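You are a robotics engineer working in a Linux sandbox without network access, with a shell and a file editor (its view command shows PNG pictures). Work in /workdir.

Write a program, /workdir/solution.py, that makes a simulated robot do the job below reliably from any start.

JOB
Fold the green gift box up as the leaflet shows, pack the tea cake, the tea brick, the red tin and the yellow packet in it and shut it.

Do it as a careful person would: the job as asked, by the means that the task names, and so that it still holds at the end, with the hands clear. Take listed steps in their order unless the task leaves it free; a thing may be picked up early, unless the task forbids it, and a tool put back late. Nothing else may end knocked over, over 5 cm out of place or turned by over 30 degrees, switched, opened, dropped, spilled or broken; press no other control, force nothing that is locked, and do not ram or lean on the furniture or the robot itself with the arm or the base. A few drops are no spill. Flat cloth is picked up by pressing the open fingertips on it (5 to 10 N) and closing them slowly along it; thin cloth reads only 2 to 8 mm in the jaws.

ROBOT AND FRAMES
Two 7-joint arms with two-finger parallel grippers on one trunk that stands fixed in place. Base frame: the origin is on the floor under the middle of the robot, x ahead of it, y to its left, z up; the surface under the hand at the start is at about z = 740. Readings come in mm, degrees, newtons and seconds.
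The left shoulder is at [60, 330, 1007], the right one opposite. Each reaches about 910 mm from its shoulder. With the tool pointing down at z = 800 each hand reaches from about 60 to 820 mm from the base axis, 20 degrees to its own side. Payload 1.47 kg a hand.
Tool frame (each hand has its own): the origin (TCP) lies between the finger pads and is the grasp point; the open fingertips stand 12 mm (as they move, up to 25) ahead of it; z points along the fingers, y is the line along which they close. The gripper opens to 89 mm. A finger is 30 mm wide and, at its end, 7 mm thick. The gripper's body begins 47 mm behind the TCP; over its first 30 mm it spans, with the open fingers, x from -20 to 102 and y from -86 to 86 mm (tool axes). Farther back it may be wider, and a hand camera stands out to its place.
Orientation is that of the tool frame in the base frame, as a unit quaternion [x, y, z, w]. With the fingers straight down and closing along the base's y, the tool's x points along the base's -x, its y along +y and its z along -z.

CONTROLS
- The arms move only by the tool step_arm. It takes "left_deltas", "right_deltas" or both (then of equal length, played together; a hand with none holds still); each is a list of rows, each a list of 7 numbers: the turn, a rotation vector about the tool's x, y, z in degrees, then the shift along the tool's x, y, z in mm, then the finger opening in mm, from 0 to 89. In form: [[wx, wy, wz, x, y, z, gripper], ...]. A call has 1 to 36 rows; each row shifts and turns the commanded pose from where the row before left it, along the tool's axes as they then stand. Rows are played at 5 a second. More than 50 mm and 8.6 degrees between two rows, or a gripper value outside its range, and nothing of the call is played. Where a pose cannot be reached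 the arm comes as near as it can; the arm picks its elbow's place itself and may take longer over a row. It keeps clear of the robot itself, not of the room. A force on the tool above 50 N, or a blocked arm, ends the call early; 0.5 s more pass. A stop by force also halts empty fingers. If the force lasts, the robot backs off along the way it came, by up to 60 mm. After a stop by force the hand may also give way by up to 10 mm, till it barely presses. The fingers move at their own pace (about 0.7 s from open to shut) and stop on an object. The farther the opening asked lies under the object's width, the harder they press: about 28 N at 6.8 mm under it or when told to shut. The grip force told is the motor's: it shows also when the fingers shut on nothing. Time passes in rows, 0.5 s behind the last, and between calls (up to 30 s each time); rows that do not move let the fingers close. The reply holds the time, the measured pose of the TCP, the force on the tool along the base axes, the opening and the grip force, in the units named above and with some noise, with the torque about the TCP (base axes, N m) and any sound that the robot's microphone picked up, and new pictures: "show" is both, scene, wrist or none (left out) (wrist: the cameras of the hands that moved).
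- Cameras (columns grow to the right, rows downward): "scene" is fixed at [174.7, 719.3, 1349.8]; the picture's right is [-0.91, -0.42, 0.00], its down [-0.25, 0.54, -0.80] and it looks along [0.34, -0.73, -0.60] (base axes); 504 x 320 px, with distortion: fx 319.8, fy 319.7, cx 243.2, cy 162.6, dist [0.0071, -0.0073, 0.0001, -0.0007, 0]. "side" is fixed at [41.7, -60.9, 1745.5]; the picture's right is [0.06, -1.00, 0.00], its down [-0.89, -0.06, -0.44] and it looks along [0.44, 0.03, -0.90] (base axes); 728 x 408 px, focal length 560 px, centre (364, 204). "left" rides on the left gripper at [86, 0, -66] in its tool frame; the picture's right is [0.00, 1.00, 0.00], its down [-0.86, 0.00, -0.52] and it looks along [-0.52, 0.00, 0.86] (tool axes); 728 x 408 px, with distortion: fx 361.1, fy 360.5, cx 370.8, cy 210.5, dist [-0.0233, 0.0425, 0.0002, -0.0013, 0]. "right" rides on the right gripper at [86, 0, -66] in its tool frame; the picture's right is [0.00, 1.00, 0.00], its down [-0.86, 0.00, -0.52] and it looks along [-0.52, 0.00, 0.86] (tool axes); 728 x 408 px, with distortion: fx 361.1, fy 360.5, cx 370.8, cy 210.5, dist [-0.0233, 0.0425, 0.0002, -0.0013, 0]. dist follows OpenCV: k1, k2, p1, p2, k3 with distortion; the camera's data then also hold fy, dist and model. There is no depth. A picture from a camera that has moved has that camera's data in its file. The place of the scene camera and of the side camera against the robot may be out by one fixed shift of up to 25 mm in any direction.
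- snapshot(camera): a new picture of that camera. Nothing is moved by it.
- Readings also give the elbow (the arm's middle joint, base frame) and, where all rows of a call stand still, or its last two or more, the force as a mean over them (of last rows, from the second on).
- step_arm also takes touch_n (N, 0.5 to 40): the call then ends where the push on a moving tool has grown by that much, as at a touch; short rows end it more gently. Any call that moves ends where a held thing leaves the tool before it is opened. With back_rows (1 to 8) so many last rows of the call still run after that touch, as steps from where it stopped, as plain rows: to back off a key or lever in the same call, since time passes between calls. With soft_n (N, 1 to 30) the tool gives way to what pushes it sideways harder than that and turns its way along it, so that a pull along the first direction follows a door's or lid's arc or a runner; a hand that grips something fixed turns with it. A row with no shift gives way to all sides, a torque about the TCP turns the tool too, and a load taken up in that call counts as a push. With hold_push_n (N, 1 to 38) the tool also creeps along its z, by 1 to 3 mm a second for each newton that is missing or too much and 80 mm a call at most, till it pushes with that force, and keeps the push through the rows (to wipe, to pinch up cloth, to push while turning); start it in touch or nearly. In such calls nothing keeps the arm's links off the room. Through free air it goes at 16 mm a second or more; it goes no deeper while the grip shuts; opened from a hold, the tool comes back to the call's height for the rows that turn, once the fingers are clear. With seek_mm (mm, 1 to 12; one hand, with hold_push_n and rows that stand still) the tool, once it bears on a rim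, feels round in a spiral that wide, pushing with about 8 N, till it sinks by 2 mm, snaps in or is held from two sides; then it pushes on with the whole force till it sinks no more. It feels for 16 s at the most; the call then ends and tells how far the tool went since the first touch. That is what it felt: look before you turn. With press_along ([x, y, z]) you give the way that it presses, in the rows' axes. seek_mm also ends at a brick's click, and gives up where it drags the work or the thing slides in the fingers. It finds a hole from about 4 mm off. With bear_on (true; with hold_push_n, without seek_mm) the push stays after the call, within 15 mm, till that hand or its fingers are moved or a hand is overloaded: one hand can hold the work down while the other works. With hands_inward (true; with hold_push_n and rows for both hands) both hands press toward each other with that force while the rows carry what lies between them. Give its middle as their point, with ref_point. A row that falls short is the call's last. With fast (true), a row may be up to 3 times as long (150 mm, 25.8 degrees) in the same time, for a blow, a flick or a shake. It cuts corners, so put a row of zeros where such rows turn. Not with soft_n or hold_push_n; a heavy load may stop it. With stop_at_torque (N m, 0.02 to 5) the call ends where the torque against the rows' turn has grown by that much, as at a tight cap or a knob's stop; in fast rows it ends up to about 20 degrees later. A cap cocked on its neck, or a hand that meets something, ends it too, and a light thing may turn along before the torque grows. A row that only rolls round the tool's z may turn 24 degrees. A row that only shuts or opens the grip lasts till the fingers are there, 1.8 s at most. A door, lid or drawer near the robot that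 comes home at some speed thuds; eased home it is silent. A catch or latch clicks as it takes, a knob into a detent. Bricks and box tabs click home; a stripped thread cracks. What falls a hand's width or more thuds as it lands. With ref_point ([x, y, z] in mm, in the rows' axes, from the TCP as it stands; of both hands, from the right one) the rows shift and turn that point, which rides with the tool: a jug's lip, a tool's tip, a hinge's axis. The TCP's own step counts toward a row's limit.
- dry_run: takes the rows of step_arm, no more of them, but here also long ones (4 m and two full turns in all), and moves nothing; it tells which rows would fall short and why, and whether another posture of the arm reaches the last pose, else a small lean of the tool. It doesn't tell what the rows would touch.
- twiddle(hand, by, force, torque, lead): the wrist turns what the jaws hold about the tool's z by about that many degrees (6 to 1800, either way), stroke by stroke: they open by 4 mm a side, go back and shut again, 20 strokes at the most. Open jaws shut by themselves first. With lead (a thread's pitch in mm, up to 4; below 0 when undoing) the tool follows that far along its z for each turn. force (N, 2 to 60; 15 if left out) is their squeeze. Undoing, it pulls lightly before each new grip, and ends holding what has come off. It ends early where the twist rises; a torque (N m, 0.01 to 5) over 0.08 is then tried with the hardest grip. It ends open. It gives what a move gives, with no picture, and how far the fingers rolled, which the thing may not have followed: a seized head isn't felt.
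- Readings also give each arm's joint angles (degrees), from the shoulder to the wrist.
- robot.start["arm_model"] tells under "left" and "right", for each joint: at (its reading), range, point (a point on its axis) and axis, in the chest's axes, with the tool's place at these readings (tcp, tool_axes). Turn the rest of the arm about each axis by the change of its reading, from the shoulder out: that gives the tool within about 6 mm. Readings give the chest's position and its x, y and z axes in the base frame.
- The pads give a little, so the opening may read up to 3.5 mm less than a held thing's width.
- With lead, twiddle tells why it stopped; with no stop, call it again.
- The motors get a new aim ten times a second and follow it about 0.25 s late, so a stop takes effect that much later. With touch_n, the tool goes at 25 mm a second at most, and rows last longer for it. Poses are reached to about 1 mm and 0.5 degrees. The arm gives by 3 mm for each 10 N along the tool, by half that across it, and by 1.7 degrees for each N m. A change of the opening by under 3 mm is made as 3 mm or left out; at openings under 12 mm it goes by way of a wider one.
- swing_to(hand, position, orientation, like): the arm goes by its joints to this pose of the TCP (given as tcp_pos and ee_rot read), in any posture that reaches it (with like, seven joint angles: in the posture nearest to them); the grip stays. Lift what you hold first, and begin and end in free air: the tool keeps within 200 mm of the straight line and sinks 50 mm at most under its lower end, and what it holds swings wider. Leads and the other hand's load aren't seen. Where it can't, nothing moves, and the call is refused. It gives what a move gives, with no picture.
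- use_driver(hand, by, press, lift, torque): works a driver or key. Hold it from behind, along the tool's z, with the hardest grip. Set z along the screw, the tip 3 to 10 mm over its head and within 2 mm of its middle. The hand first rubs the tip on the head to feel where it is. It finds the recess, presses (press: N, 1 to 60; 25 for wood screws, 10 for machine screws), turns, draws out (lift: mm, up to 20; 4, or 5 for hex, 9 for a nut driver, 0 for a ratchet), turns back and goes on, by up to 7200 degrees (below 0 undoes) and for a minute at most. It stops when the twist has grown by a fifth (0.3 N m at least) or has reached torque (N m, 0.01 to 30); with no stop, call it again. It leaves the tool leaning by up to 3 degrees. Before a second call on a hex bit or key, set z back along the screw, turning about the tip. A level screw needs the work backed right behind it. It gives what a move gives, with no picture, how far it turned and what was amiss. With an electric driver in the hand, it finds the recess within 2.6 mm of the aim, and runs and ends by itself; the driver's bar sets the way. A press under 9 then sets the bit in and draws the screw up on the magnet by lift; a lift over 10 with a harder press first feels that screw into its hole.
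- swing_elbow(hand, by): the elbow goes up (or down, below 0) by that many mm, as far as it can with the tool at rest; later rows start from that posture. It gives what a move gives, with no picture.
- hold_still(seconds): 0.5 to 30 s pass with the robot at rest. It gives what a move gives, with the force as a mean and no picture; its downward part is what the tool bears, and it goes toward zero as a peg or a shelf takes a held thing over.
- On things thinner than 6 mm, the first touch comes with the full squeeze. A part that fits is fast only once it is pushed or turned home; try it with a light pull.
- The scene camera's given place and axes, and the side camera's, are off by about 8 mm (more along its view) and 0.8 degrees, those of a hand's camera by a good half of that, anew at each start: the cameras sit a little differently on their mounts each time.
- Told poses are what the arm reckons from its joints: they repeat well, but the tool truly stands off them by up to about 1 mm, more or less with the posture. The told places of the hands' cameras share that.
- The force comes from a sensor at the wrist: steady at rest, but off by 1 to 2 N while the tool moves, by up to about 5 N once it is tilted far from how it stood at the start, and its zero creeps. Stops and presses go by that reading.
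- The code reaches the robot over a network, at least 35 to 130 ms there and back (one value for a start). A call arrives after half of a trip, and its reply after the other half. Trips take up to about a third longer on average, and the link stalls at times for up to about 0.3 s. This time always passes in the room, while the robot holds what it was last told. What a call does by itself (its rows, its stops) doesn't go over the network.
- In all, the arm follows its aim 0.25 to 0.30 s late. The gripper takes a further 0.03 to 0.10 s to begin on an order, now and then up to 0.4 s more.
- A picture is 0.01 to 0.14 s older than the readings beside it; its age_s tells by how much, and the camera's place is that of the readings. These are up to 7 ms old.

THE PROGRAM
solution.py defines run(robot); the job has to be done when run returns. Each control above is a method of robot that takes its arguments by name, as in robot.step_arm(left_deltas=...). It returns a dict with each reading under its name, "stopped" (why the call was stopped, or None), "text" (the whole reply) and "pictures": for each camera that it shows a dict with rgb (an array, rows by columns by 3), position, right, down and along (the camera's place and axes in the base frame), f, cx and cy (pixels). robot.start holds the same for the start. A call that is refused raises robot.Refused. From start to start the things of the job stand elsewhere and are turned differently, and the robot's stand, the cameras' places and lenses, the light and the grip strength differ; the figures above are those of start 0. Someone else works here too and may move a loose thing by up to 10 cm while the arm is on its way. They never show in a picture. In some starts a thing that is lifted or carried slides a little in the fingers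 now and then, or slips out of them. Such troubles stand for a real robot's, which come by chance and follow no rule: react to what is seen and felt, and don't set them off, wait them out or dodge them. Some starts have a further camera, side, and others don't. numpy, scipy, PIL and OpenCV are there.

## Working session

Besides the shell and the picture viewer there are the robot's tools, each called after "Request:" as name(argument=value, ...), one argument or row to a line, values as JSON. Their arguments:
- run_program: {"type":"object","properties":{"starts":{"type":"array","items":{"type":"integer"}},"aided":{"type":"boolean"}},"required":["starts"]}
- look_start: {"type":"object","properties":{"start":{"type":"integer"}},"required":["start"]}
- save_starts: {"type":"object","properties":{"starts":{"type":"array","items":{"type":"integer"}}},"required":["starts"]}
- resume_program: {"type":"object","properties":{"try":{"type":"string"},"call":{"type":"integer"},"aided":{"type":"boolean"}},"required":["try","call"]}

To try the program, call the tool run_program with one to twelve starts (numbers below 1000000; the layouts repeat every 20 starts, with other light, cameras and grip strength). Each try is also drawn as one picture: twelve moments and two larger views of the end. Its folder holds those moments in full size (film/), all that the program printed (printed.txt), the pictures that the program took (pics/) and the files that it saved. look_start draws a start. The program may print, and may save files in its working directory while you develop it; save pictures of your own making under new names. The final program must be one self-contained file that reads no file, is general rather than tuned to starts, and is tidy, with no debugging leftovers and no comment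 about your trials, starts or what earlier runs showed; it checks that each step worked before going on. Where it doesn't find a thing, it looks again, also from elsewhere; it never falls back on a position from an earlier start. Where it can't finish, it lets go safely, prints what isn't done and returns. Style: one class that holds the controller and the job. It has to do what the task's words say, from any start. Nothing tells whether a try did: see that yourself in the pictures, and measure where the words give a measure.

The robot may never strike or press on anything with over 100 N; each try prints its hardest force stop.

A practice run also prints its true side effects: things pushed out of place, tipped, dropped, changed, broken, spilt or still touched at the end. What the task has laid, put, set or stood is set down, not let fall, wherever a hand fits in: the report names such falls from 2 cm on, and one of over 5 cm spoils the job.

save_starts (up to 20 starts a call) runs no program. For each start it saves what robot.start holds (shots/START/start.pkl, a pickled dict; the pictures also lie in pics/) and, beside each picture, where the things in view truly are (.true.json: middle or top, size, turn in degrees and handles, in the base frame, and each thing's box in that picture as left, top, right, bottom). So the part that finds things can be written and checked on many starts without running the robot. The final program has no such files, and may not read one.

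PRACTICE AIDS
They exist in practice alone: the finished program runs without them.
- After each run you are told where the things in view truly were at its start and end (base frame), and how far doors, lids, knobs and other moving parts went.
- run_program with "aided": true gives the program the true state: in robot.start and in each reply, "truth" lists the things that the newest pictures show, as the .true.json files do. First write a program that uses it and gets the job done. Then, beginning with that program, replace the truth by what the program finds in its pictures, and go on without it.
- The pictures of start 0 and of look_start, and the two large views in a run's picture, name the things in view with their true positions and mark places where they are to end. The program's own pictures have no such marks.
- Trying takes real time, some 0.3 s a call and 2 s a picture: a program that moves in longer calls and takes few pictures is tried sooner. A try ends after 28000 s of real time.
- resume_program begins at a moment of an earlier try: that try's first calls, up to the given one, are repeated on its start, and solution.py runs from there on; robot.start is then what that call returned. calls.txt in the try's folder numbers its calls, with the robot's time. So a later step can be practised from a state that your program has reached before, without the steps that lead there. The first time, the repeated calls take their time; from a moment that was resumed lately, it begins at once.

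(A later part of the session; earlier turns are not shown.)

```bash
cd /workdir; cat src/28_hold.py src/30_fold.py
```

```text
    # ---- holding and sliding the box

    @staticmethod
    def pressing(spot, away, lean, lift=0.0, gap=60):
        """Open fingertips on the card at a spot, or so high over it, with the hand leaning one way."""
        return Pose(spot + (15 * sind(lean) + lift) * Z, aim(-cosd(lean) * Z - sind(lean) * away, away), gap)

    def press(self, hand, down, force):
        """Sets a hovering hand on the card and pushes with a force (box frame), as far as the arm brings it up."""
        self.move(hand, [down._replace(tip=down.tip + 8 * Z)], step=25)
        force = force * min(1, (MOST_GIVE - 3) / np.linalg.norm(self.give(hand, force)))
        self.move(hand, [down._replace(tip=down.tip + lift) for lift in (3 * Z, self.give(hand, force))], step=4)
        if self.state["stopped"] or self.force(hand)[2] < -0.4 * force[2]:
            self.rep('no press', [hand], []) #D
            raise Failure("the box is not under the hand as it should be")
        lacking = force + self.force(hand)
        if np.linalg.norm(lacking) > 4:
            self.push_more(hand, lacking)
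        self.rep('press', [hand], []) #D

    def push_more(self, hand, force):
        """Adds a force to the push of a hand."""
        at = self.pose(hand, aimed=False).tip
        beyond = self.pose(hand).tip - at + self.give(hand, force)
        self.move(hand, [self.pose(hand)._replace(tip=at + beyond * min(1, MOST_GIVE / np.linalg.norm(beyond)))], step=2)

    def hold_down(self, choices, force, gap=60):
        """One hand presses the card to the table while the other goes to its work; gives that hand and its way's label.

        A choice holds a spot to press on, the way that the hand may lean and the other hand's ways.
        """
        (holder, worker), (down, label) = self.best_pair([
            ([(self.pressing(spot, away, lean, 0, gap), [self.pressing(spot, away, lean, lift, gap) for lift in (70, 0)])
              for lean in (15, 30, 0)], ways) for spot, away, ways in choices], force)
        self.confirm(self.travel(holder))
        self.press(holder.hand, down, force)
        self.confirm(self.travel(worker, alone=False))
        return worker.hand, label

    def let_go(self, hand):
        now = self.pose(hand, aimed=False)
        self.move(hand, [now, Pose(now.tip + 70 * Z, now.axes, min(now.gap + 4, 89))], step=25)

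    def slid(self, points, slide, share=1.0):
        """Where points of the box come to (base frame) when it is slid by x and y and turned about its middle."""
        middle = self.to_base([0, 68, 0])
        return (self.to_base(points) - middle) @ turn(Z, share * slide[2]).T + middle + share * np.array([*slide[:2], 0])

    def best_slide(self):
        """The least slide that brings every flap within easy reach and clear of the leaflet, with the box on the table."""
        edges = np.array([flap.crease + flap.length * flap.out for flap in (*SIDES, *WINGS, TUCK, INNER)]
                         + [(x, y, 0) for x in (-125, 125) for y in (-115, 115)])
        body = np.array([(x, y, 0) for x in (-85, 85) for y in (-85, 240)])
        shoulders = np.array([self.chain[hand]["points"][0, :2] for hand in HANDS])

        def cost(slide):
            points = self.slid(edges, slide)
            reach = np.linalg.norm(points[:, None, :2] - shoulders, axis=2).min(axis=1)
            faults = [reach.max() - 665, 300 - reach.min(), 235 - points[:, 0].min(), 55 - self.from_leaflet(points).min(),
                      3 * (abs(wrap(self.yaw + slide[2], 180)) - 28), 2 * (self.table_edge + 15 - self.slid(body, slide)[:, 0].min())]
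            return 10 * np.maximum(faults, 0).sum() + np.hypot(*slide[:2]) + 4 * abs(slide[2]) + 120 * any(slide)

        return min(product(range(-210, 100, 15), range(-60, 61, 30), range(-30, 31, 5)), key=cost)

    def slide_box(self, slide):
        """Slides the blank under both hands."""
        toward = turn(Z, -self.yaw) @ -X

        def way(y, lean):
            down = self.pressing(np.array([0, y, CARD]) + 25 * toward, toward, lean)
            return [down._replace(tip=down.tip + 70 * Z)] + [
                Pose(self.to_box(self.slid(down.tip, slide, share)), turn(Z, share * slide[2]) @ down.axes, down.gap) for share in np.linspace(0, 1, 5)]

        plans, ways = self.best_pair([[[(way(y, lean),) * 2 for lean in (0, 12, 24)] for y in (-20, 205)]])
        for plan, way in zip(plans, ways):
            self.confirm(self.travel(plan, alone=plan is plans[0]))
            self.press(plan.hand, way[1], -12 * Z)
        self.move_both({plan.hand: [pose._replace(tip=pose.tip + self.give(plan.hand, -12 * Z)) for pose in way[2:]]
                        for plan, way in zip(plans, ways)}, step=8, swing=2)
        self.rep('slid', HANDS, []) #D
        for hand in HANDS:
            self.let_go(hand)
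        origin = self.slid(np.zeros(3), slide)
        self.expect({"x": origin[0], "y": origin[1], "yaw": self.yaw + slide[2]})

    def leeway(self, spots, slide):
        """How far teas at these spots would be out of the way of the sliding blank, and of the fingers at its flaps."""
        swept = np.vstack([self.slid(self.corners, slide, share) for share in np.linspace(0, 1, 8)])
        fingers = self.slid(np.array([flap.crease + (flap.length + 14) * flap.out + along * np.cross(flap.out, Z)
                                      for flap in (*SIDES, *WINGS, TUCK, INNER) for along in (-25, 0, 25)]), slide)
        return np.minimum(cdist(spots, swept[:, :2]).min(axis=1) - 42, cdist(spots, fingers[:, :2]).min(axis=1) - 52)

    def in_the_way(self, slide):
        return [tea for tea in TEAS if tea.name in self.teas and not self.set_down.get(tea.name)
                and self.leeway([self.teas[tea.name].spot], slide)[0] < 0]

    def has_room(self):
        slide = self.best_slide()
        return not any(slide) and not self.in_the_way(slide)

    def make_room(self):
        """Sets teas aside that lie in the way, and slides the blank to where it can be folded."""
        slide = self.best_slide()
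        log("slide", slide) #D
        for tea in self.in_the_way(slide):
            spots = self.teas[tea.name].spot + np.array(list(product(range(-200, 201, 10), repeat=2)))
            others = [seen.spot for name, seen in self.teas.items() if name != tea.name] + [self.box_middle()]
            spare = np.min([self.leeway(spots, slide) - 34, cdist(spots, others).min(axis=1) - 105, spots[:, 0] - self.table_edge - 70,
                            560 - np.abs(spots[:, 1]), self.from_leaflet(np.c_[spots, np.full(len(spots), self.table)]) - 110], axis=0)
            aside = spots[np.argmin(cdist(spots, [self.teas[tea.name].spot])[:, 0] - 10 * np.minimum(spare, 0))]
            self.carry(tea, self.to_box([*aside, self.table]), self.corners[:, 2].max() + 25, [None])
        if any(slide):
            self.slide_box(slide)

    # ---- folding

    @staticmethod
    def at_edge(flap, angle, lean, gap, below=0.0, offset=0.0):
        """An open hand, leaning outward, whose outer finger meets a flap with its pad so far past the edge."""
        radial, normal = cosd(angle) * flap.out + sind(angle) * Z, cosd(angle) * Z - sind(angle) * flap.out
        along, across = -sind(lean) * flap.out - cosd(lean) * Z, cosd(lean) * flap.out - sind(lean) * Z
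        edge = flap.crease + flap.length * radial - (1.5 if below else 0.7) * normal
        corner = edge + below * (along if angle + lean < 90 else -radial)
        return Pose(corner - across * gap / 2 + offset, aim(along, np.cross(flap.out, Z)), gap)

    def on_edge(self, hand, flap, angle, lean, gap, below, inward, upward):
        """The same, pushing toward the crease and round it with these forces."""
        force = upward * (cosd(angle) * Z - sind(angle) * flap.out) - inward * (cosd(angle) * flap.out + sind(angle) * Z)
        return self.at_edge(flap, angle, lean, gap, below, self.give(hand, force) + 0.1 * (force @ flap.out) * flap.out)

    def outline(self, flap, steps):
        """The way points of some steps (see on_edge), after one above the flap's edge."""
        return [self.at_edge(flap, 0, 6, steps[0][2], 0, 15 * flap.out + 50 * Z)] + [self.at_edge(flap, *step[:4]) for step in steps]

    def pry(self, hand, flap, lift):
        """Pushes a finger's pad against a flat flap's edge and lifts it by the friction there, so that a finger fits under it.

        Gives the flap as it was felt to lie.
        """
        gap, (angle, lean, last_gap) = lift[0][2], lift[-1][:3]
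        for push in (16, 18, 20):
            felt = flap
            self.move(hand, [self.at_edge(flap, 0, 6, gap, 0, 8 * flap.out + up * Z) for up in (4, 4, -1.5, -1.5)])
            self.move(hand, [self.at_edge(flap, 0, 6, gap, 0, -1.5 * Z)], step=4)
            for _ in range(3):
                self.move(hand, [self.on_edge(hand, felt, 0, 6, gap, 0, 16, -5)] * 3, step=4)
                self.rep('preload', [hand], []) #D
                lacking = push - self.force(hand) @ flap.out
                felt = felt._replace(crease=felt.crease - np.clip(0.4 * lacking, -2, 4) * flap.out)
                if -2 < lacking < 1.5:
                    break
            if lacking > push / 2:
                raise Failure(f"the edge of the {flap.name} is not felt")
            self.move(hand, [self.on_edge(hand, felt, *step) for step in lift], step=3.5, swing=4)
            self.rep('first', [hand], [flap.name, 'front', 'top'][:1 + 2 * (flap.name == 'inner')]) #D
            self.rest(hand)
            laden = self.force(hand)
            self.move(hand, [self.on_edge(hand, felt, angle - 15, 0.6 * lean, last_gap, 0, 3, 0),
                             self.at_edge(felt, 0.45 * angle, 0.45 * lean, last_gap, 0, 13 * flap.out)], step=9)
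            self.rest(hand)
            log('   laden', laden, self.force(hand)) #D
            if np.linalg.norm(laden - self.force(hand)) > 1.2:
                return felt
        raise Failure(f"the {flap.name} slips off the finger")

    @staticmethod
    def strokes(flap, lean):
        """Steps (see on_edge) that lift a flap off the table by its edge, and then bend it over by its face."""
        gap = min(flap.length + 8, 56)
        lift = [(0, np.degrees(3.6 / gap), gap, 0, 18, -2), (8, -3, gap, 0, 21, 2), (16, -2, gap + 4, 0, 24, 4),
                (25, 3, gap + 4, 0, 21, 4), (35, 8, gap + 4, 0, 19, 4), (45, 13, gap + 4, 0, 18, 4)]
        # Beyond 140 degrees a side's ears bear on the floor, and it takes more force.
        bend = [(15, 6, gap, 10, 3, 0), (25, 8, gap, 10, 7, 2), (35, 10, 40, 10, 8, 4), (50, 12, 32, 10, 6, 4), (65, 12, 24, 10, 5, 3),
                *((angle, 12 + (lean - 12) * share, 17, 11 - share, 0, 4 + 2 * share + np.clip(angle - 140, 0, 5) * ("side" in flap.name))
                  for angle, share in zip([*np.linspace(78, 124, 5), *np.linspace(132, flap.overfold, 3)], (0.2, 0.5, 0.8, *[1] * 5)))]
        return lift, bend

    def raise_flap(self, flap):
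        """Holds the box down with one hand, while the other raises a flap and creases it, further if it sprang back too far."""
        def ways(offset):
            shifted = flap._replace(crease=flap.crease + offset, overfold=flap.overfold + 6 * (angle > 60))
            return [((shifted, lean), self.outline(shifted, sum(self.strokes(shifted, lean), []))) for lean in (16, 5, 27)]

        angle, middle, along = self.folds[flap.name], np.array([*flap.crease[:2], CARD]), np.cross(flap.out, Z)
        hand, (flap, lean) = self.hold_down([(middle - 115 * flap.out, -flap.out, ways(0))] + [
            (middle - 98 * flap.out + 44 * way, way, ways(-24 * way)) for way in (along, -along)], 9 * flap.out - 38 * Z)
        lift, bend = self.strokes(flap, lean)
        bend = [step for step in bend if step[0] > min(angle, 70) - 25]
        if angle < 14:
            flap = self.pry(hand, flap, lift)
        else:
            self.move(hand, [self.at_edge(flap, *bend[0][:4], 10 * flap.out + 45 * Z)], step=10)
        self.move(hand, [self.at_edge(flap, *bend[0][:4], 10 * flap.out)], step=10)
        self.move(hand, [self.on_edge(hand, flap, *step) for step in bend[:-3]], step=6, swing=4)
        self.move(hand, [self.on_edge(hand, flap, *step) for step in bend[-3:]], step=1.5)
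        self.rep('second', [hand], [flap.name]) #D
        self.state = self.robot.hold_still(seconds=8)
        self.move(hand, [self.at_edge(flap, *step[:4]) for step in bend[-4:-9:-1]], step=5)
        self.move(hand, [self.at_edge(flap, 66, 8, 30, 10, up * Z) for up in (0, 40)], step=12)
        self.let_go(OTHER[hand])
        self.expect({flap.name: 0.6 * flap.overfold})

    @staticmethod
    def ear_way(side, end, wall, ear):
        """Way points for shut fingers to push an ear in; side and end are signs along x and y, wall and ear the creases' angles."""
        up, inward = cosd(wall) * side * X + sind(wall) * Z, cosd(wall) * Z - sind(wall) * side * X

        def pose(angle, clear=0.0, rise=0.0):
            along, normal = cosd(angle) * end * Y + sind(angle) * inward, cosd(angle) * inward - sind(angle) * end * Y
            roll = np.clip(angle, 45, 135) - 90
            facing = cosd(roll) * side * X + sind(roll) * end * Y
            tip = np.array([side * 86.5, end * 78.2, 1.5]) + 18 * up + 36 * along - (9 + clear) * normal
            return Pose(tip + rise * Z, aim(-Z, side * facing), 0)

        push = [pose(angle) for angle in np.linspace(0, EAR_OVERFOLD[end] + 8 * (ear > 60), 10)]
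        return [pose(min(ear, 0), 26, 50), pose(min(ear, 0), 26), *push, pose(110), pose(76, 6), pose(76, 6, 55)]

    def fold_ears(self, end):
        """Turns in the two ears at the front (-1) or the back (1), as far as they aren't yet."""
        ears = {f"{name} {'back' if end > 0 else 'front'} ear": (side, self.folds[name + " side"]) for name, side in (("right", 1), ("left", -1))}
        ways = {name: self.ear_way(side, end, wall, self.folds[name]) for name, (side, wall) in ears.items() if not self.folded(name)}
        spots = [110] if end < 0 else [-105, 220] if self.folds["front"] < 10 else [220]
        hand, _ = self.hold_down([(np.array([0, y, CARD]), np.sign(y) * Y, [(None, sum(ways.values(), []))]) for y in spots], -22 * Z)
        for name, way in ways.items():
            self.move(hand, way[:2])
            self.move(hand, way[2:-3], step=12)
            self.rep('over', [hand], [name]) #D
            self.state = self.robot.hold_still(seconds=6)
            self.move(hand, way[-3:], step=20)
            self.expect({name: 90})
        self.let_go(OTHER[hand])

    @staticmethod
    def forward_at(angle):
        """The way that a front panel points when it is raised by an angle."""
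        return sind(angle) * Z - cosd(angle) * Y

    def over_wall(self, wall, gap, offset=0.0, lean=0.0):
        """Fingers, leaning inward, that reach down to just over the front wall's top crease, the outer pad on the card."""
        up = self.forward_at(90 + lean)
        tip = FRONT.crease + 47.1 * self.forward_at(wall) + 0.7 * up + max(gap - CARD, 0) / 2 * np.cross(up, X)
        return Pose(tip + offset, aim(-up, -X), gap)

    def rolling(self, wall, bend):
        """The inner finger pushes the inner wall with the edge of its pad, while the outer one backs the front wall.

        wall is the front wall's angle, bend that of the two creases along its top together.
        """
        lengths = (47.1, 6.7, np.interp(bend, [80, 110, 150], [24, 34, 43]), 4.5)
        pad = FRONT.crease - 3 * (Y + Z) + sum(length * self.forward_at(wall + angle)
                                               for length, angle in zip(lengths, (0, min(0.8 * bend, 97), bend, bend - 90)))
        lean, inward = np.interp(bend, [60, 80, 98, 140], [10, 22, 22, 0]), self.forward_at(wall + 90)
        across = self.forward_at(180 - lean)
        gap = ((pad - FRONT.crease) @ inward + CARD / 2) / (across @ inward)
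        return Pose(pad - gap / 2 * across, aim(self.forward_at(270 - lean), -X), gap)

    def squaring_way(self):
        """Way points for shut fingers to push both sides upright, which lean out after their ears were turned."""
        over = self.corners[:, 2].max() + 20
        return [Pose(np.array([side * x, -45, z]), aim(-Z, -X), 0) for side in (1, -1)
                for x, z in ((130, over), (130, 38), (112, 38), (103.5, 38), (103.5, 38), (103.5, 38), (120, 38), (120, over))]

    def creasing_ways(self, wall, bend):
        """Way points to get the fingers round the front wall's top, to pinch the card over it and to fold the wall down from there."""
        if wall + bend < 50:
            upright = 80
            enter = [self.at_edge(FRONT._replace(length=chord), angle, 12, 40, 11) for angle, chord in
                     ((9, 108), (9, 97), (14, 94), (22, 92), (35, 90), (55, 89), (75, 89))] + [self.over_wall(58, 46, up * Z) for up in (30, 0)]
        else:
            upright = np.clip(100 - bend, 20, 80)
            outside = (self.corners[:, 1].min() - 12 - FRONT.crease[1] + 47.1 * cosd(upright)) * Y
            enter = [self.over_wall(upright, 70, outside + up * Z) for up in (80, 0)]
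        pinch = [self.over_wall(upright, gap) for gap in (46, 46, 34, 24, 14, 0, 0, 0)]
        if upright < 80:
            pinch += [self.over_wall(angle, 0) for angle in np.linspace(upright, 80, 4)] + [self.over_wall(80, gap) for gap in (16, 16, 0, 0, 0)]
        crease = [self.over_wall(angle, 0, -inward * self.forward_at(angle), lean) for angle, lean, inward in
                  ((89, 0, 0), (89, 0, 0), (70, 0, 0), (55, 0, 1), (40, 3, 2), (25, 8, 3), (10, 18, 3), *[(10, 20, 3)] * 4, (28, 18, 0), (45, 16, 0))]
        return enter + pinch, crease

    def rolling_ways(self):
        """Way points to get behind the creased front wall, to push it up and to roll the inner wall down."""
        push = [self.rolling(*angles) for angles in ((45, 60), (58, 70), (70, 78), (80, 83), (87, 86))]
        behind = ([self.over_wall(45, 56, up * Z - 14 * Y, 6) for up in (0, 0, 65)]
                  + [push[0]._replace(tip=push[0].tip - 25 * Y + up * Z) for up in (45, -5)])
        return behind, push, [self.rolling(*angles) for angles in ((88, 94), (88, 104), (88, 116), (89, 128), (90, 140), (90, 150))]

    @staticmethod
    def astride(gap, offset=0.0):
        """Fingers down at the foot of the upright front wall, the outer one on its outer face."""
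        return Pose(np.array([0, -83.1 + max(gap, 10) / 2, 4.5]) + offset, aim(-Z, -X), gap)

    def roll_front(self):
        """Raises the front wall and rolls the inner wall down over the ears; gives the hand, which is then astride the two.

        The inner wall only gets over the ears if the wall's top crease gives first, so that one is broken in beforehand.
        """
        wall, bend = self.folds["front"], self.folds["top"] + self.folds["inner"]
        lift = [(angle, lean, 56, 0, push, 2 * (angle > 0)) for angle, lean, push in
                ((0, 3.7, 18), (6, -1, 20), (14, -1, 22), (25, 4, 22), (35, 9, 20), (45, 15, 20), (56, 22, 20))]
        square, pried = self.squaring_way(), self.outline(INNER, lift) if wall + bend < 50 else []
        (pinch, crease), (behind, push, roll) = self.creasing_ways(wall, bend), self.rolling_ways()
        hand = self.hold_floor(square + pried + pinch + crease + behind + push + roll, -9 * Y - 36 * Z)
        names = ['front', 'top', 'inner', 'right side', 'left side', 'right front ear', 'left front ear'] #D
        self.move(hand, square + (pried or pinch)[:1], step=25)
        self.rep('square', [hand], names) #D
        if 2 * wall + bend < 14:
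            self.pry(hand, INNER, lift)
        self.push_more(OTHER[hand], 9 * Y + 10 * Z)
        self.move(hand, pinch, step=8)
        self.rep('pinch', [hand], names) #D
        self.move(hand, crease, step=5)
        self.move(hand, behind, step=20)
        self.rep('behind', [hand], names) #D
        self.move(hand, push, step=10)
        self.rep('up', [hand], names) #D
        if not self.move(hand, roll, step=4, touch_n=16):
            self.rep('jam', [hand], names) #D
            raise Failure("the inner wall catches on the ears")
        self.rep('roll', [hand], names) #D
        return hand

    def hold_floor(self, way, force):
        return self.hold_down([(np.array([0, 45, CARD]), Y, [(None, way)])], force, 30)[0]

    def clamp(self, hand):
        """Pinches the inner wall to the front wall; while its tabs stick on the floor, the pinch is eased up and rocked."""
        self.push_more(OTHER[hand], 6 * Y - 6 * Z)
        self.move(hand, [self.astride(gap) for gap in (26, 26, 20, 20, 14, 14, 0, 0, 0, 0)])
        for _ in range(4):
            self.rep('clamp', [hand], ['front', 'top', 'inner']) #D
            if self.width(hand) < 11:
                return
            self.move(hand, [self.astride(0, offset) for offset in (10 * Z, 10 * Z - 5 * Y, -5 * Y, 0, 0, 0)], step=2)
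        raise Failure("the inner wall sticks on the floor")

    def fold_front(self):
        """Folds the inner wall down against the front wall, then presses on their top till both tabs have clicked home."""
        self.locked, self.clicks = {}, 0
        if self.folds["front"] < 78:
            hand = self.roll_front()
        else:
            way = [self.astride(56, up * Z - 4 * Y) for up in (80, 6)]
            hand = self.hold_floor(way, -26 * Z)
            self.move(hand, way, step=15)
        self.clamp(hand)
        self.move(hand, [self.astride(30, up * Z - 10 * Y) for up in (3, 3, 60)], step=25)
        for x, force in ((0, 25), (48, 35), (-48, 35)):
            if self.clicks < 2:
                self.move(hand, [self.astride(0, x * X + 60 * Z)] * 4)
                self.press(hand, self.astride(0, x * X + 45.5 * Z), -force * Z)
                self.move(hand, [self.astride(0, x * X + 60 * Z)], step=10)
        self.rep('home %d' % self.clicks, [hand], ['front', 'top', 'inner']) #D
        self.let_go(OTHER[hand])
        self.locked = LOCKED
        self.expect(LOCKED)
```

```bash
cd /workdir; cat src/40_pack.py src/50_shut.py src/60_job.py src/90_dev.py; cat w/lg.sh mk.sh w/full.py
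```

```text
    # ---- packing

    def grasps(self, tea):
        """Upright hand poses, at a tea's foot, that take it by its width and leave the fingers room."""
        seen = self.teas[tea.name]
        others = np.array([[*other.spot, self.table] for name, other in self.teas.items() if name != tea.name]).reshape(-1, 3)
        raised = self.corners[self.corners[:, 2] > 2 * CARD]
        foot = self.to_box([*seen.spot, self.table])
        foot[2] = CARD * (abs(foot[0]) < 100 and -90 < foot[1] < 295)
        found = []
        for roll in np.arange(0, 180, tea.symmetry or 45):
            pose = Pose(foot, aim(-Z, turn(Z, seen.heading + roll - self.yaw) @ X), tea.width + 24)
            fingers = [(foot + side * (pose.gap / 2 + 4) * pose.axes[:, 1])[:2] for side in (1, -1)]
            found.append((min(cdist(fingers, self.to_box(others)[:, :2]).min(initial=99) - 30, cdist(fingers, raised[:, :2]).min(initial=99)), pose))
        most = max(room for room, _ in found)
        return [pose for room, pose in found if room >= min(most, 22)]

    def carrying_way(self, grasp, spot, height, facing, lean, grip):
        """Way points over a tea, down at it, up with it, over a spot and down there; the hand may lean toward the robot."""
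        tilt = turn(Y, lean * np.sign((turn(Z, self.yaw) @ grasp.axes)[0, 0]))
        taken, put = grasp.axes @ tilt, (grasp.axes if facing is None else aim(-Z, facing)) @ tilt
        here, there = (foot + (3.5 + 15 * sind(lean)) * Z for foot in (grasp.tip, spot))
        return [Pose(here + 75 * Z, taken, grasp.gap), Pose(here, taken, grasp.gap), Pose(here + (height - grasp.tip[2]) * Z, taken, grip),
                Pose(there + (height - spot[2]) * Z, put, grip), Pose(there, put, grip)]

    def holds(self, hand, tea):
        return abs(self.width(hand) - tea.width + 1) < 3.2

    def hover_over(self, tea, spot, height, facings):
        """Brings a hand over a tea and takes a closer look; gives the hand and the way points to carry the tea by."""
        for _ in range(4):
            before = self.teas[tea.name] = self.teas.get(tea.name) or self.find_tea(tea)
            plan, (_, down, up, over, placed) = self.best_plan([(lean / 2, self.carrying_way(grasp, spot, height, facing, lean, tea.width - 5))
                                                                for lean, grasp, facing in product((0, 20), self.grasps(tea), facings)])
            hand = self.travel(plan)
            seen = self.spotted(tea, [self.sight(hand)], before.spot, (90, 90), 1)
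            if not seen:
                del self.teas[tea.name]
                continue
            self.teas[tea.name] = seen
            shift = turn(Z, -self.yaw) @ [*(seen.spot - before.spot), 0]
            spin = wrap(seen.heading - before.heading, tea.symmetry) if tea.symmetry else 0
            if np.linalg.norm(shift) < 15 and abs(spin) < 15:
                return hand, [Pose(pose.tip + shift, turn(Z, spin) @ pose.axes, pose.gap) for pose in (down, up)] + [over, placed]
        raise Failure(f"the {tea.name} is never where it was seen")

    def pick_up(self, hand, tea, down, grip):
        self.move(hand, [down._replace(tip=down.tip + 28 * Z)] * 2)
        if not self.move(hand, [down], step=5, touch_n=6):
            raise Failure(f"the fingers met something at the {tea.name}")
        self.move(hand, [down._replace(gap=gap) for gap in [tea.width + 8] * 3 + [grip] * 3])
        self.rep('grip', [hand], []) #D
        if not self.holds(hand, tea):
            self.shift(hand, 0, gap=down.gap)
            raise Failure(f"the {tea.name} is not between the fingers")

    def bring(self, hand, tea, way, **options):
        """Moves a held tea; tells whether it got to the end of the way."""
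        arrived = self.move(hand, way, carrying=True, **options)
        if not self.holds(hand, tea):
            raise Failure(f"the {tea.name} slipped out")
        return arrived

    def lower(self, hand, tea, placed):
        """Lowers a held tea till it stands; tells whether that is about as low as it should be."""
        if self.bring(hand, tea, [placed._replace(tip=placed.tip + 8 * Z)], step=5, touch_n=6):
            self.bring(hand, tea, [placed._replace(tip=placed.tip - 4 * Z)], step=1.5, touch_n=4)
        self.rep('down', [hand], []) #D
        return self.pose(hand, aimed=False).tip[2] < placed.tip[2] + 14

    def carry(self, tea, spot, height, facings):
        """Takes a tea at a height to a spot (box frame) and sets it down, facing one of some ways or (None) as it was.

        If something is in its way, the tea goes back to where it came from.
        """
        hand, (down, up, over, placed) = self.hover_over(tea, spot, height, facings)
        self.pick_up(hand, tea, down, up.gap)
        seen = self.teas.pop(tea.name)
        delivered = self.bring(hand, tea, [up, over, over], step=28) and self.lower(hand, tea, placed)
        if not delivered:
            self.bring(hand, tea, [self.pose(hand)._replace(tip=np.array([*self.pose(hand).tip[:2], over.tip[2]])), up], step=28)
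            placed = down._replace(gap=up.gap)
            self.lower(hand, tea, placed)
        self.shift(hand, 0, gap=tea.width + 8)
        self.shift(hand, 70 * Z, step=25)
        spin = Rotation.from_matrix(placed.axes @ down.axes.T).as_rotvec(degrees=True)[2]
        self.teas[tea.name] = Match(seen.score, self.to_base(placed.tip)[:2], seen.heading + spin)
        if not delivered:
            raise Failure(f"something is in the way of the {tea.name}")

    def pack(self, tea):
        self.set_down[tea.name] = False
        self.carry(tea, np.array([*tea.place, CARD]), WALL + 12, (Y, -Y))
        self.set_down[tea.name] = True

    def packed(self, tea):
        """Whether a tea was set down in the box and shows at its place there."""
        seen = self.set_down.get(tea.name) and self.spotted(tea, self.sights, self.origin, (85, 85), 1.5)
        if seen:
            self.teas[tea.name] = seen
        return bool(seen) and np.linalg.norm(self.to_box([*seen.spot, 0])[:2] - tea.place) < 14

    # ---- shutting

    @staticmethod
    def on_lid(back, lid, along, off=0.0):
        """A point so far along the lid and so far off its inner side, with the back wall and the lid at these angles from the table."""
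        return (np.array([0, 81.6, 1.5]) + 47 * np.array([0, cosd(back), sind(back)])
                + along * np.array([0, cosd(lid), sind(lid)]) + off * np.array([0, -sind(lid), cosd(lid)]))

    @staticmethod
    def shoehorn(lean, x=0.0, offset=0.0):
        """Fingertips on the front wall's top, leaning outward, with their narrow sides just inside the wall."""
        axes = aim(sind(lean) * Y - cosd(lean) * Z, -Y)
        return Pose(np.array([x, -82.5, WALL]) + 3 * axes[:, 0] + offset, axes, 36)

    def behind_lid(self, back, lid, radius, lean=30, clear=0.0):
        """Fingers, leaning back, whose narrow sides or tips touch the lid's outer face so far from its hinge."""
        axes, outward = aim(-sind(lean) * Y - cosd(lean) * Z, Y), sind(lid) * Y - cosd(lid) * Z
        if lid + lean < 90:
            return Pose(self.on_lid(back, lid, LID + 1.5, -1.5) + (LID - radius) * axes[:, 2] + (15 + clear) * axes[:, 0], axes, 36)
        return Pose(self.on_lid(back, lid, radius, -1.5) + (15 * abs(outward @ axes[:, 0]) + clear) * outward, axes, 36)

    def wing_way(self, side):
        """Way points to take a wing by its faces and raise the lid and the back wall by it."""
        def pinch(angle, gap=0, out=0):
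            along = sind(angle - 32) * Y - cosd(angle - 32) * Z
            return Pose(self.on_lid(angle, angle, 85, 18) + side * 83 * X - out * along, aim(along, -Y), gap)

        return [pinch(0, 30, 55), pinch(0, 30), *(pinch(angle) for angle in (0, 12, 24, 36, 48, 60, 45, 30)), pinch(30, 30), pinch(30, 30, 55)]

    def hold_front(self, ways):
        """One hand presses on the front wall's top while the other goes to one of some ways; gives that hand and its way."""
        (holder, worker), (_, way) = self.best_pair([([(None, [self.shoehorn(22, 0, 70 * Z), self.shoehorn(22)])], [(way, way) for way in ways])])
        self.confirm(self.travel(holder))
        self.press(holder.hand, self.shoehorn(22), -20 * Z)
        self.confirm(self.travel(worker, alone=False))
        return worker.hand, way

    def lid_slope(self):
        return self.folds["back"] + self.folds["lid"]

    def lift_lid(self):
        """Bends the back wall up so far that the lid stays off the table."""
        names = ['back', 'lid', 'tuck'] #D
        hand, way = self.hold_front([self.wing_way(side) for side in (1, -1)])
        self.move(hand, [way[1]] * 2 + [way[2]] * 4, step=25)
        self.rep('pinch', [hand, OTHER[hand]], names) #D
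        self.move(hand, way[3:8], step=20, carrying=True)
        self.rep('lift', [hand, OTHER[hand]], names) #D
        self.state = self.robot.hold_still(seconds=4)
        self.move(hand, way[8:], step=25)
        self.let_go(OTHER[hand])
        self.expect({"back": 20})

    def spread_sides(self):
        """Pushes both sides out as far as they go, so that the lid's wings will pass between them."""
        hand, way = self.hold_front([[Pose(np.array([side * x, y, z]), aim(-Z, -X), 0) for side in (1, -1)
                                      for x, z in ((58, 95), (58, 36), (68, 36), (74, 36), (74, 36), (74, 36), (58, 36))] for y in (35, 15)])
        self.move(hand, way[:7] + way[8:], step=12)
        self.rep('spread', [hand], ['right side', 'left side']) #D
        self.let_go(hand)
        self.let_go(OTHER[hand])

    def swinging_way(self):
        """Way points to get behind the lid and to swing it over till the tuck flap is near the front wall.

        The back wall has to stand before the wings come down. A lid that was bent before is therefore pushed next to its hinge.
        """
        back, slope = self.folds["back"], self.lid_slope()
        if slope < 85:
            radius = np.interp(slope, [25, 59, 100], [125, 130, 105])
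            steps = [(38, 42, 130), (50, 59, 130), (65, 80, 120), (80, 100, 108), (90, 115, 100), (90, 130, 100), (90, 143, 101)]
            steps = [step for step in steps if step[1] > slope + 5]
        else:
            radius, bend = 15, min(self.folds["lid"], 55)
            steps = [(max(back, 75), max(back, 75) + bend, 15), (92, 92 + bend, 15), (91, 151, 30)]
        outside = self.behind_lid(back, slope, radius, clear=24)
        return [outside._replace(tip=outside.tip + 70 * Z + 30 * Y), outside,
                *(self.behind_lid(*step) for step in [(back, slope, radius), *steps, (90, 155, 102)])]

    def shut(self):
        """Swings the lid over; the other hand holds the box by its front wall and guides the tuck flap in behind it."""
        names = ['back', 'lid', 'tuck'] #D
        if self.lid_slope() < 75:
            self.spread_sides()
            self.look(["back", "lid"])
        hand, way = self.hold_front([self.swinging_way()])
        other, press = OTHER[hand], self.pose(OTHER[hand]).tip - self.shoehorn(22).tip
        self.move(hand, way[1:2], step=30)
        self.move(hand, way[2:-3], step=15)
        if not self.move(hand, way[-3:], step=5, touch_n=12):
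            self.rep('caught', [hand], names + ['right wing', 'left wing', 'right side', 'left side']) #D
            raise Failure("the lid's wings catch on the sides")
        self.rep('push', [hand], names) #D
        tucking = ((157, 12), (160, 4), (164, 0), (168, 0), (172, 0))
        self.move_both({hand: [self.behind_lid(90, lid, 103) for lid, _ in tucking],
                        other: [self.shoehorn(lean, 0, press) for _, lean in tucking]}, step=2, swing=2)
        self.rep('tuck', [hand, other], names) #D
        self.move(other, [self.shoehorn(12, 0, press), self.shoehorn(15, 0, 3 * Z), self.shoehorn(22, 0, 20 * Z - 20 * Y)._replace(gap=40)], step=10)
        self.move(hand, [self.behind_lid(90, lid, 103) for lid in (176, 180, 182)], step=3)
        self.rep('press', [hand], names) #D
        self.state = self.robot.hold_still(seconds=10)
        self.shift(hand, 40 * Z, step=5)
        self.rep('free', [hand], names + ['right wing', 'left wing', 'right side', 'left side']) #D
        self.expect({"back": 90, "lid": 90, "tuck": 88, "right wing": 88, "left wing": 88})

    # ---- the job

    def folded(self, *creases):
        return all(self.folds[name] >= LEAST_FOLD[name] for name in creases)

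    def steps(self):
        """The steps of the job, in the leaflet's order."""
        def fold(goal, action, done, doubtful):
            def with_room():
                self.insist(Step("make room", self.make_room, self.has_room, []))
                action()

            return Step(goal, with_room, done, doubtful)

        def flap(flap):
            return fold(f"raise the {flap.name}", partial(self.raise_flap, flap), partial(self.folded, flap.name),
                        [[name] for name, (parent, _) in PANELS.items() if flap.name in (name, parent)])

        def ears(end, where):
            names = [f"{side} {where} ear" for side in ("right", "left")]
            return fold(f"turn the {where} ears in", partial(self.fold_ears, end), partial(self.folded, *names),
                        [[name] for name in ("right side", "left side", *names)])

        front = fold("lock the front wall", self.fold_front, lambda: self.locked and self.folded("front"),
                     [["front", "top", "inner"], ["right side"], ["left side"]])
        packing = [Step(f"pack the {tea.name}", partial(self.pack, tea), partial(self.packed, tea), []) for tea in TEAS]
        # What later work may have disturbed comes up once more before the lid hides it.
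        return [*map(flap, SIDES), ears(1, "back"), ears(-1, "front"), front, *map(flap, (*WINGS, TUCK)), ears(1, "back"), *packing, *packing,
                Step("lift the lid", self.lift_lid, lambda: self.lid_slope() > 11, [["back", "lid"]]),
                Step("shut the lid", self.shut, lambda: self.lid_slope() > 175 and self.folded("back"), [["back", "lid"]])]

    def insist(self, step):
        """Does a step and looks at what came of it, till the pictures show that it is done."""
        failed = []
        for _ in range(5):
            if step.done():
                return
            self.followed, self.failed = [], failed
            log("==", step.goal, "t=%.0f" % self.state["time_s"], "cpu=%.0f" % time.process_time()) #D
            try:
                step.action()
                self.alarms = 0
            except (Failure, self.robot.Refused) as trouble:
                print(f"Trouble while trying to {step.goal}: {trouble}.")
                self.back_off()
            failed, self.failed = failed + self.followed, []
            self.look(*step.doubtful)
        if not step.done():
            raise Failure(f"could not {step.goal}")

    def back_off(self):
        for hand in HANDS:
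            if self.pose(hand, aimed=False).tip[2] < 150:
                with suppress(Failure):
                    self.let_go(hand)

    def work(self, first=0):
        steps = self.steps()[first:]
        try:
            if not first: #D
                self.survey()
            while steps:
                self.insist(steps[0])
                del steps[0]
            print("The box is folded, packed and shut.")
        except (Failure, self.robot.Refused) as trouble:
            print(f"Giving up: {trouble}. Not done: {'; '.join(dict.fromkeys(step.goal for step in steps))}.")
            self.back_off()
        for hand in HANDS:
            with suppress(Failure):
                self.park(hand)

    def rep(self, m, hands, names): #D
        snd = [l for l in self.state.get('text', '').split('\n') if 'sound' in l or 'click' in l.lower() or 'heard' in l] #D
        a = truth(self, self.state) #D
        if names and DEEP: a = see(self, quiet=True) #D
        log(' ', m, *[f"{h[0]} {self.pose(h, False).tip} F{self.force(h)} g{self.width(h)}" for h in hands], *[f"{"".join(w[0] for w in n.split()) if " " in n else n}={a[n]:.0f}" for n in names if n in a], *(['box %.0f %.0f %.0f %.0f %.0f' % a['box']] if 'box' in a else []), *snd) #D

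    def compare_truth(self, m, sights, v): #D
        a = self.__dict__.get('ang', {}) #D
        b = a.get('box', (self.origin[0], self.origin[1], 0, self.yaw)) #D
        log(' ', m, 'mis %.3f' % self.misfit(sights, v), 'vs truth %.1f %.1f %.1f' % (v['x'] - b[0], v['y'] - b[1], wrap(v['yaw'] - b[3])), 'vs last %.1f %.1f %.1f' % (v['x'] - self.origin[0], v['y'] - self.origin[1], v['yaw'] - self.yaw), #D
            *[f"{''.join(w[0] for w in n.split()) if ' ' in n else n}={v[n]:.0f}" + (f"/{a[n]:.0f}" if n in a else "") for n in self.folds if m == 'look' and (abs(v[n]) > 1 or abs(a.get(n, 0)) > 2)]) #D

    def compare_tea(self, tea, seen, least): #D
        t = self.__dict__.get('tr', {}).get(tea.name) #D
        if seen.score < least: return #D
        if not t and not TEAS_LOG and tea.name in self.teas and np.linalg.norm(seen.spot - self.teas[tea.name].spot) < 8: return #D
        if t and not TEAS_LOG and np.linalg.norm(seen.spot - t['centre'][:2]) < 6: return #D
        log(' ', tea.name, '%.2f' % seen.score, seen.spot - (t['centre'][:2] if t else 0), round(wrap(seen.heading - (t['yaw'] if t else 0), tea.symmetry)) if tea.symmetry else '') #D

    def dump(self): #D
        d = {k: getattr(self, k) for k in ('table', 'table_edge', 'mounts', 'tints', 'set_down', 'locked')} #D
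        d.update(belief=self.belief(), leaflet=tuple(self.leaflet), teas={k: tuple(v) for k, v in self.teas.items()}) #D
        pickle.dump(d, open('state_%06.1f.pkl' % self.state['time_s'], 'wb')) #D
#!/bin/sh
# usage: lg.sh run from to
sed -n "/$2/,/$3/p" /workdir/runs/$1*/printed.txt | grep -v "^  hover mis 0.00" | sed -E 's/ box ([-0-9]+ [-0-9]+) 74[0-9] / @\1 /; s/ front=90\/[0-9]+ top=87\/[0-9]+ inner=93\/[0-9]+//; s/ rs=90\/[0-9]+ ls=90\/[0-9]+ rfe=90\/[0-9]+ lfe=90\/[0-9]+//; s/  +/ /g; s/; the commanded pose is now the measured one//' | cut -c1-190
cd /workdir; cat src/[0-9]*.py "$@" > solution.py; python3 -m py_compile solution.py

class Tap:
    def __init__(s,r): s.r=r; s.job=None
    def __getattr__(s,n): return getattr(s.r,n)
    def snapshot(s,camera):
        o=s.r.snapshot(camera=camera); truth(s.job,o); return o
def run(robot):
    global DEEP
    DEEP='truth' in robot.start
    t=Tap(robot); b=t.job=GiftBoxJob(t); truth(b,robot.start); log('wall',time.strftime('%H:%M:%S'))
    b.work()
    log('end t=%.0f cpu=%.0f'%(b.state['time_s'],time.process_time()),time.strftime('%H:%M:%S'))
```

```bash
cd /workdir; w/lg.sh 067_start62 "== lock the front" "end t" | head -70
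```

```text
== lock the front wall t=373 cpu=68
== make room t=373 cpu=69
slide (0, 0, 0)
 grip r [182.2 -46. 2.8] F[-0.1 -0.1 0. ] g49.6 @430 -13 -21 0
 down r [ 174.9 -112.7 1.2] F[-0.3 -0.2 0.7] g49.6 @430 -13 -21 0
 look mis 0.003 vs truth -0.1 0.9 0.3 vs last -0.1 0.1 0.0 rs=78/78 ls=79/79 rfe=89/90 lfe=89/90 rbe=90/92 lbe=91/93
 tea cake 0.77 [2. 6.] 
pair 22 ('left', 22, 19, 42, 0, 1, 0)
 press l [-2.6 43.5 8.5] F[-1.5 7.4 36.6] g32.5 @430 -13 -21 0
 square r [ -0.1 -169. 54.8] F[ 0.1 -0.1 0. ] g56.0 front=0 top=1 inner=-0 rs=90 ls=85 rfe=90 lfe=90 @430 -14 -21 0
 preload r [ -0.7 -151.8 2.8] F[ 2.9 -13.2 0.4] g58.7 @430 -14 -21 0
 preload r [ -0.9 -151.5 2.9] F[ 2.9 -13.9 0.1] g58.7 @430 -13 -21 0
 preload r [ -0.8 -151.5 2.7] F[ 2.3 -15.1 0.2] g59.3 @430 -13 -21 0
 first r [ -1. -132.5 47.8] F[ 0.3 -10.6 10.2] g58.3 inner=48 front=-0 top=10 @430 -13 -21 0
 laden [ 0.9 -2.7 0.5] [0.2 0.3 0. ]
 pinch r [ 0.8 -88.3 51.8] F[-0.2 -2. 4.8] g0.0 front=63 top=14 inner=101 rs=90 ls=86 rfe=90 lfe=90 @430 -13 -21 0
 behind r [ -0.3 -153.4 53.8] F[0.5 0.2 0. ] g24.9 front=21 top=3 inner=79 rs=90 ls=90 rfe=90 lfe=87 @430 -13 -21 0
 up r [ -0.4 -70.6 48.1] F[ 0.5 -1. 1.2] g32.5 front=31 top=8 inner=128 rs=90 ls=90 rfe=90 lfe=90 @430 -13 -21 0
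 roll r [ -0.5 -67.3 9.1] F[0.3 1.1 2.6] g30.8 front=8 top=10 inner=155 rs=90 ls=90 rfe=90 lfe=90 @430 -13 -21 0
 clamp r [ -0.1 -78.7 3.4] F[0.5 0.2 4.2] g0.0 front=8 top=19 inner=155 @430 -13 -21 0
 no press r [ -3.2 -83.2 35. ] F[0.3 0. 0.1] g0.0 @430 -13 -21 0
Trouble while trying to lock the front wall: the box is not under the hand as it should be.
 look mis 0.005 vs truth 0.7 1.4 0.3 vs last 0.7 0.5 -0.1 front=-0/12 top=-1/6 inner=107/91 rs=90/90 ls=89/90 rfe=87/90 lfe=87/90 rbe=91/91 lbe=91/92
 tea cake 0.72 [2. 6.] 
 red tin 0.81 [0. 6.] 
== lock the front wall t=512 cpu=95
pair 22 ('left', 22, 19, 44, 0, 1, 0)
 press l [-2.2 42.3 8.4] F[-2.3 8.5 35.8] g32.5 @430 -14 -21 0
 hover mis 0.018 vs truth 0.5 0.5 0.1 vs last -0.1 -2.0 -0.1
 square r [ 1.4 -114.4 98.1] F[ 0.3 -0.1 -0.1] g69.9 front=12 top=6 inner=91 rs=90 ls=91 rfe=90 lfe=90 @430 -14 -21 0
 pinch r [ 1.5 -94.5 50.5] F[ -0.3 -12.2 11.2] g23.6 front=46 top=8 inner=81 rs=90 ls=91 rfe=90 lfe=90 @433 -9 -21 0
 behind r [ 0.5 -153.4 54.9] F[ 0.2 0.1 -0.1] g25.6 front=17 top=6 inner=91 rs=90 ls=91 rfe=90 lfe=89 @433 -9 -21 0
 up r [ 0.6 -70.7 49.9] F[-0.2 -0.8 0.8] g31.9 front=25 top=9 inner=124 rs=90 ls=91 rfe=90 lfe=89 @433 -9 -21 0
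 roll r [ 0.8 -66.4 11.6] F[-0.4 0.6 3.9] g30.0 front=6 top=17 inner=155 rs=90 ls=91 rfe=90 lfe=89 @433 -9 -21 0
 clamp r [ 1.1 -77.6 4.7] F[0.5 1.3 2.5] g0.0 front=8 top=17 inner=154 @433 -9 -21 0
 no press r [ -0.6 -81.5 40.1] F[-0. 0.1 0.1] g0.0 @433 -10 -21 0
Trouble while trying to lock the front wall: the box is not under the hand as it should be.
 look mis 0.005 vs truth 0.2 1.1 0.1 vs last 2.5 2.7 -0.2 front=-0/12 top=3/9 inner=107/92 rs=90/90 ls=90/91 rfe=88/90 lfe=87/89 rbe=91/91 lbe=91/92
 tea cake 0.82 [2. 6.] 
 red tin 0.89 [0. 6.] 
== lock the front wall t=607 cpu=117
pair 22 ('left', 22, 18, 44, 0, 1, 0)
 hover mis 0.010 vs truth 1.3 3.0 -0.2 vs last 1.1 1.9 -0.3
 press l [-1. 43.6 9.6] F[-2.8 8.8 34.6] g31.5 @433 -10 -21 0
 hover mis 0.012 vs truth -2.8 0.1 -0.5 vs last -2.9 -1.0 -0.6
 square r [ 0.1 -113.6 97. ] F[ 0.3 0.1 -0.1] g69.9 front=12 top=9 inner=92 rs=90 ls=91 rfe=90 lfe=89 @433 -11 -21 0
 pinch r [ 0.7 -90.5 46.7] F[-0.2 -2.1 0.9] g3.2 front=77 top=9 inner=5 rs=90 ls=91 rfe=90 lfe=89 @434 -7 -21 0
 behind r [ 0.2 -153.1 54. ] F[ 0.3 0. -0.3] g25.3 front=33 top=38 inner=31 rs=90 ls=91 rfe=90 lfe=89 @434 -7 -21 0
 up r [ 1.4 -73.4 53.5] F[ -3. -12.4 17.2] g33.6 front=49 top=61 inner=62 rs=90 ls=90 rfe=106 lfe=103 @434 -7 -21 0
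 roll r [ 0.8 -65. 11.2] F[-0.8 1.4 5. ] g33.2 front=59 top=52 inner=69 rs=91 ls=91 rfe=106 lfe=88 @434 -7 -21 0
 clamp r [ 1. -71.6 9. ] F[-0.8 4.6 8.6] g31.9 front=49 top=51 inner=73 @434 -7 -21 0
 clamp r [ -0.7 -78.9 7.7] F[-1.8 -5.5 8.4] g30.0 front=36 top=49 inner=79 @434 -7 -21 0
 clamp r [ -0.8 -77.6 5. ] F[ 0.1 -0.3 1.1] g30.4 front=28 top=50 inner=83 @434 -7 -21 0
 clamp r [ -0.4 -78.1 5.1] F[ 0.4 -0. 0.9] g30.4 front=21 top=49 inner=82 @434 -7 -21 0
Trouble while trying to lock the front wall: the inner wall sticks on the floor.
 look mis 0.005 vs truth 0.8 0.8 -0.2 vs last 1.6 2.7 -0.3 front=9/24 top=61/38 inner=38/49 rs=90/90 ls=89/91 rfe=87/90 lfe=87/90 rbe=92/91 lbe=91/92
 tea cake 0.82 [2. 6.] 
 red tin 0.87 [0. 6.] 
== lock the front wall t=726 cpu=140
pair 18 ('left', 18, 15, 44, 0, 1, 0)
 press l [-1.9 42.8 8.4] F[-1.7 8.7 37.5] g32.5 @434 -7 -21 0
 hover mis 0.012 vs truth -1.9 2.9 -1.3 vs last -2.6 1.0 -1.1
 square r [ -0.6 -107.1 98. ] F[ 0.1 -0.3 -0.3] g69.9 front=24 top=38 inner=49 rs=90 ls=91 rfe=90 lfe=90 @434 -8 -21 0
 pinch r [ 1. -90.6 47.5] F[-0.2 -3.3 0.2] g3.2 front=85 top=8 inner=-2 rs=90 ls=91 rfe=90 lfe=90 @433 -11 -22 0
 behind r [ 0.6 -152.7 54.8] F[ 0.3 -0.2 -0.4] g25.3 front=36 top=48 inner=21 rs=90 ls=91 rfe=90 lfe=90 @434 -8 -22 0
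 up r [ 0.6 -71.2 54.4] F[ 0.1 -8.2 14.6] g33.2 front=66 top=74 inner=43 rs=92 ls=91 rfe=125 lfe=93 @434 -8 -22 0
 roll r [ 1.7 -62.3 14. ] F[0.9 4.5 6.6] g34.0 front=67 top=60 inner=60 rs=92 ls=91 rfe=107 lfe=88 @434 -8 -22 0
 clamp r [ 1.4 -72.9 9.1] F[ 0.7 2.7 10.2] g34.8 front=52 top=56 inner=66 @434 -8 -22 0
 clamp r [ 0.3 -78.3 7.4] F[-0.1 -3.8 10.4] g30.4 front=31 top=61 inner=68 @435 -8 -22 0
 clamp r [ -0. -78.5 4.6] F[ 0.1 -0.4 0.4] g30.4 front=25 top=63 inner=70 @435 -8 -22 0
```

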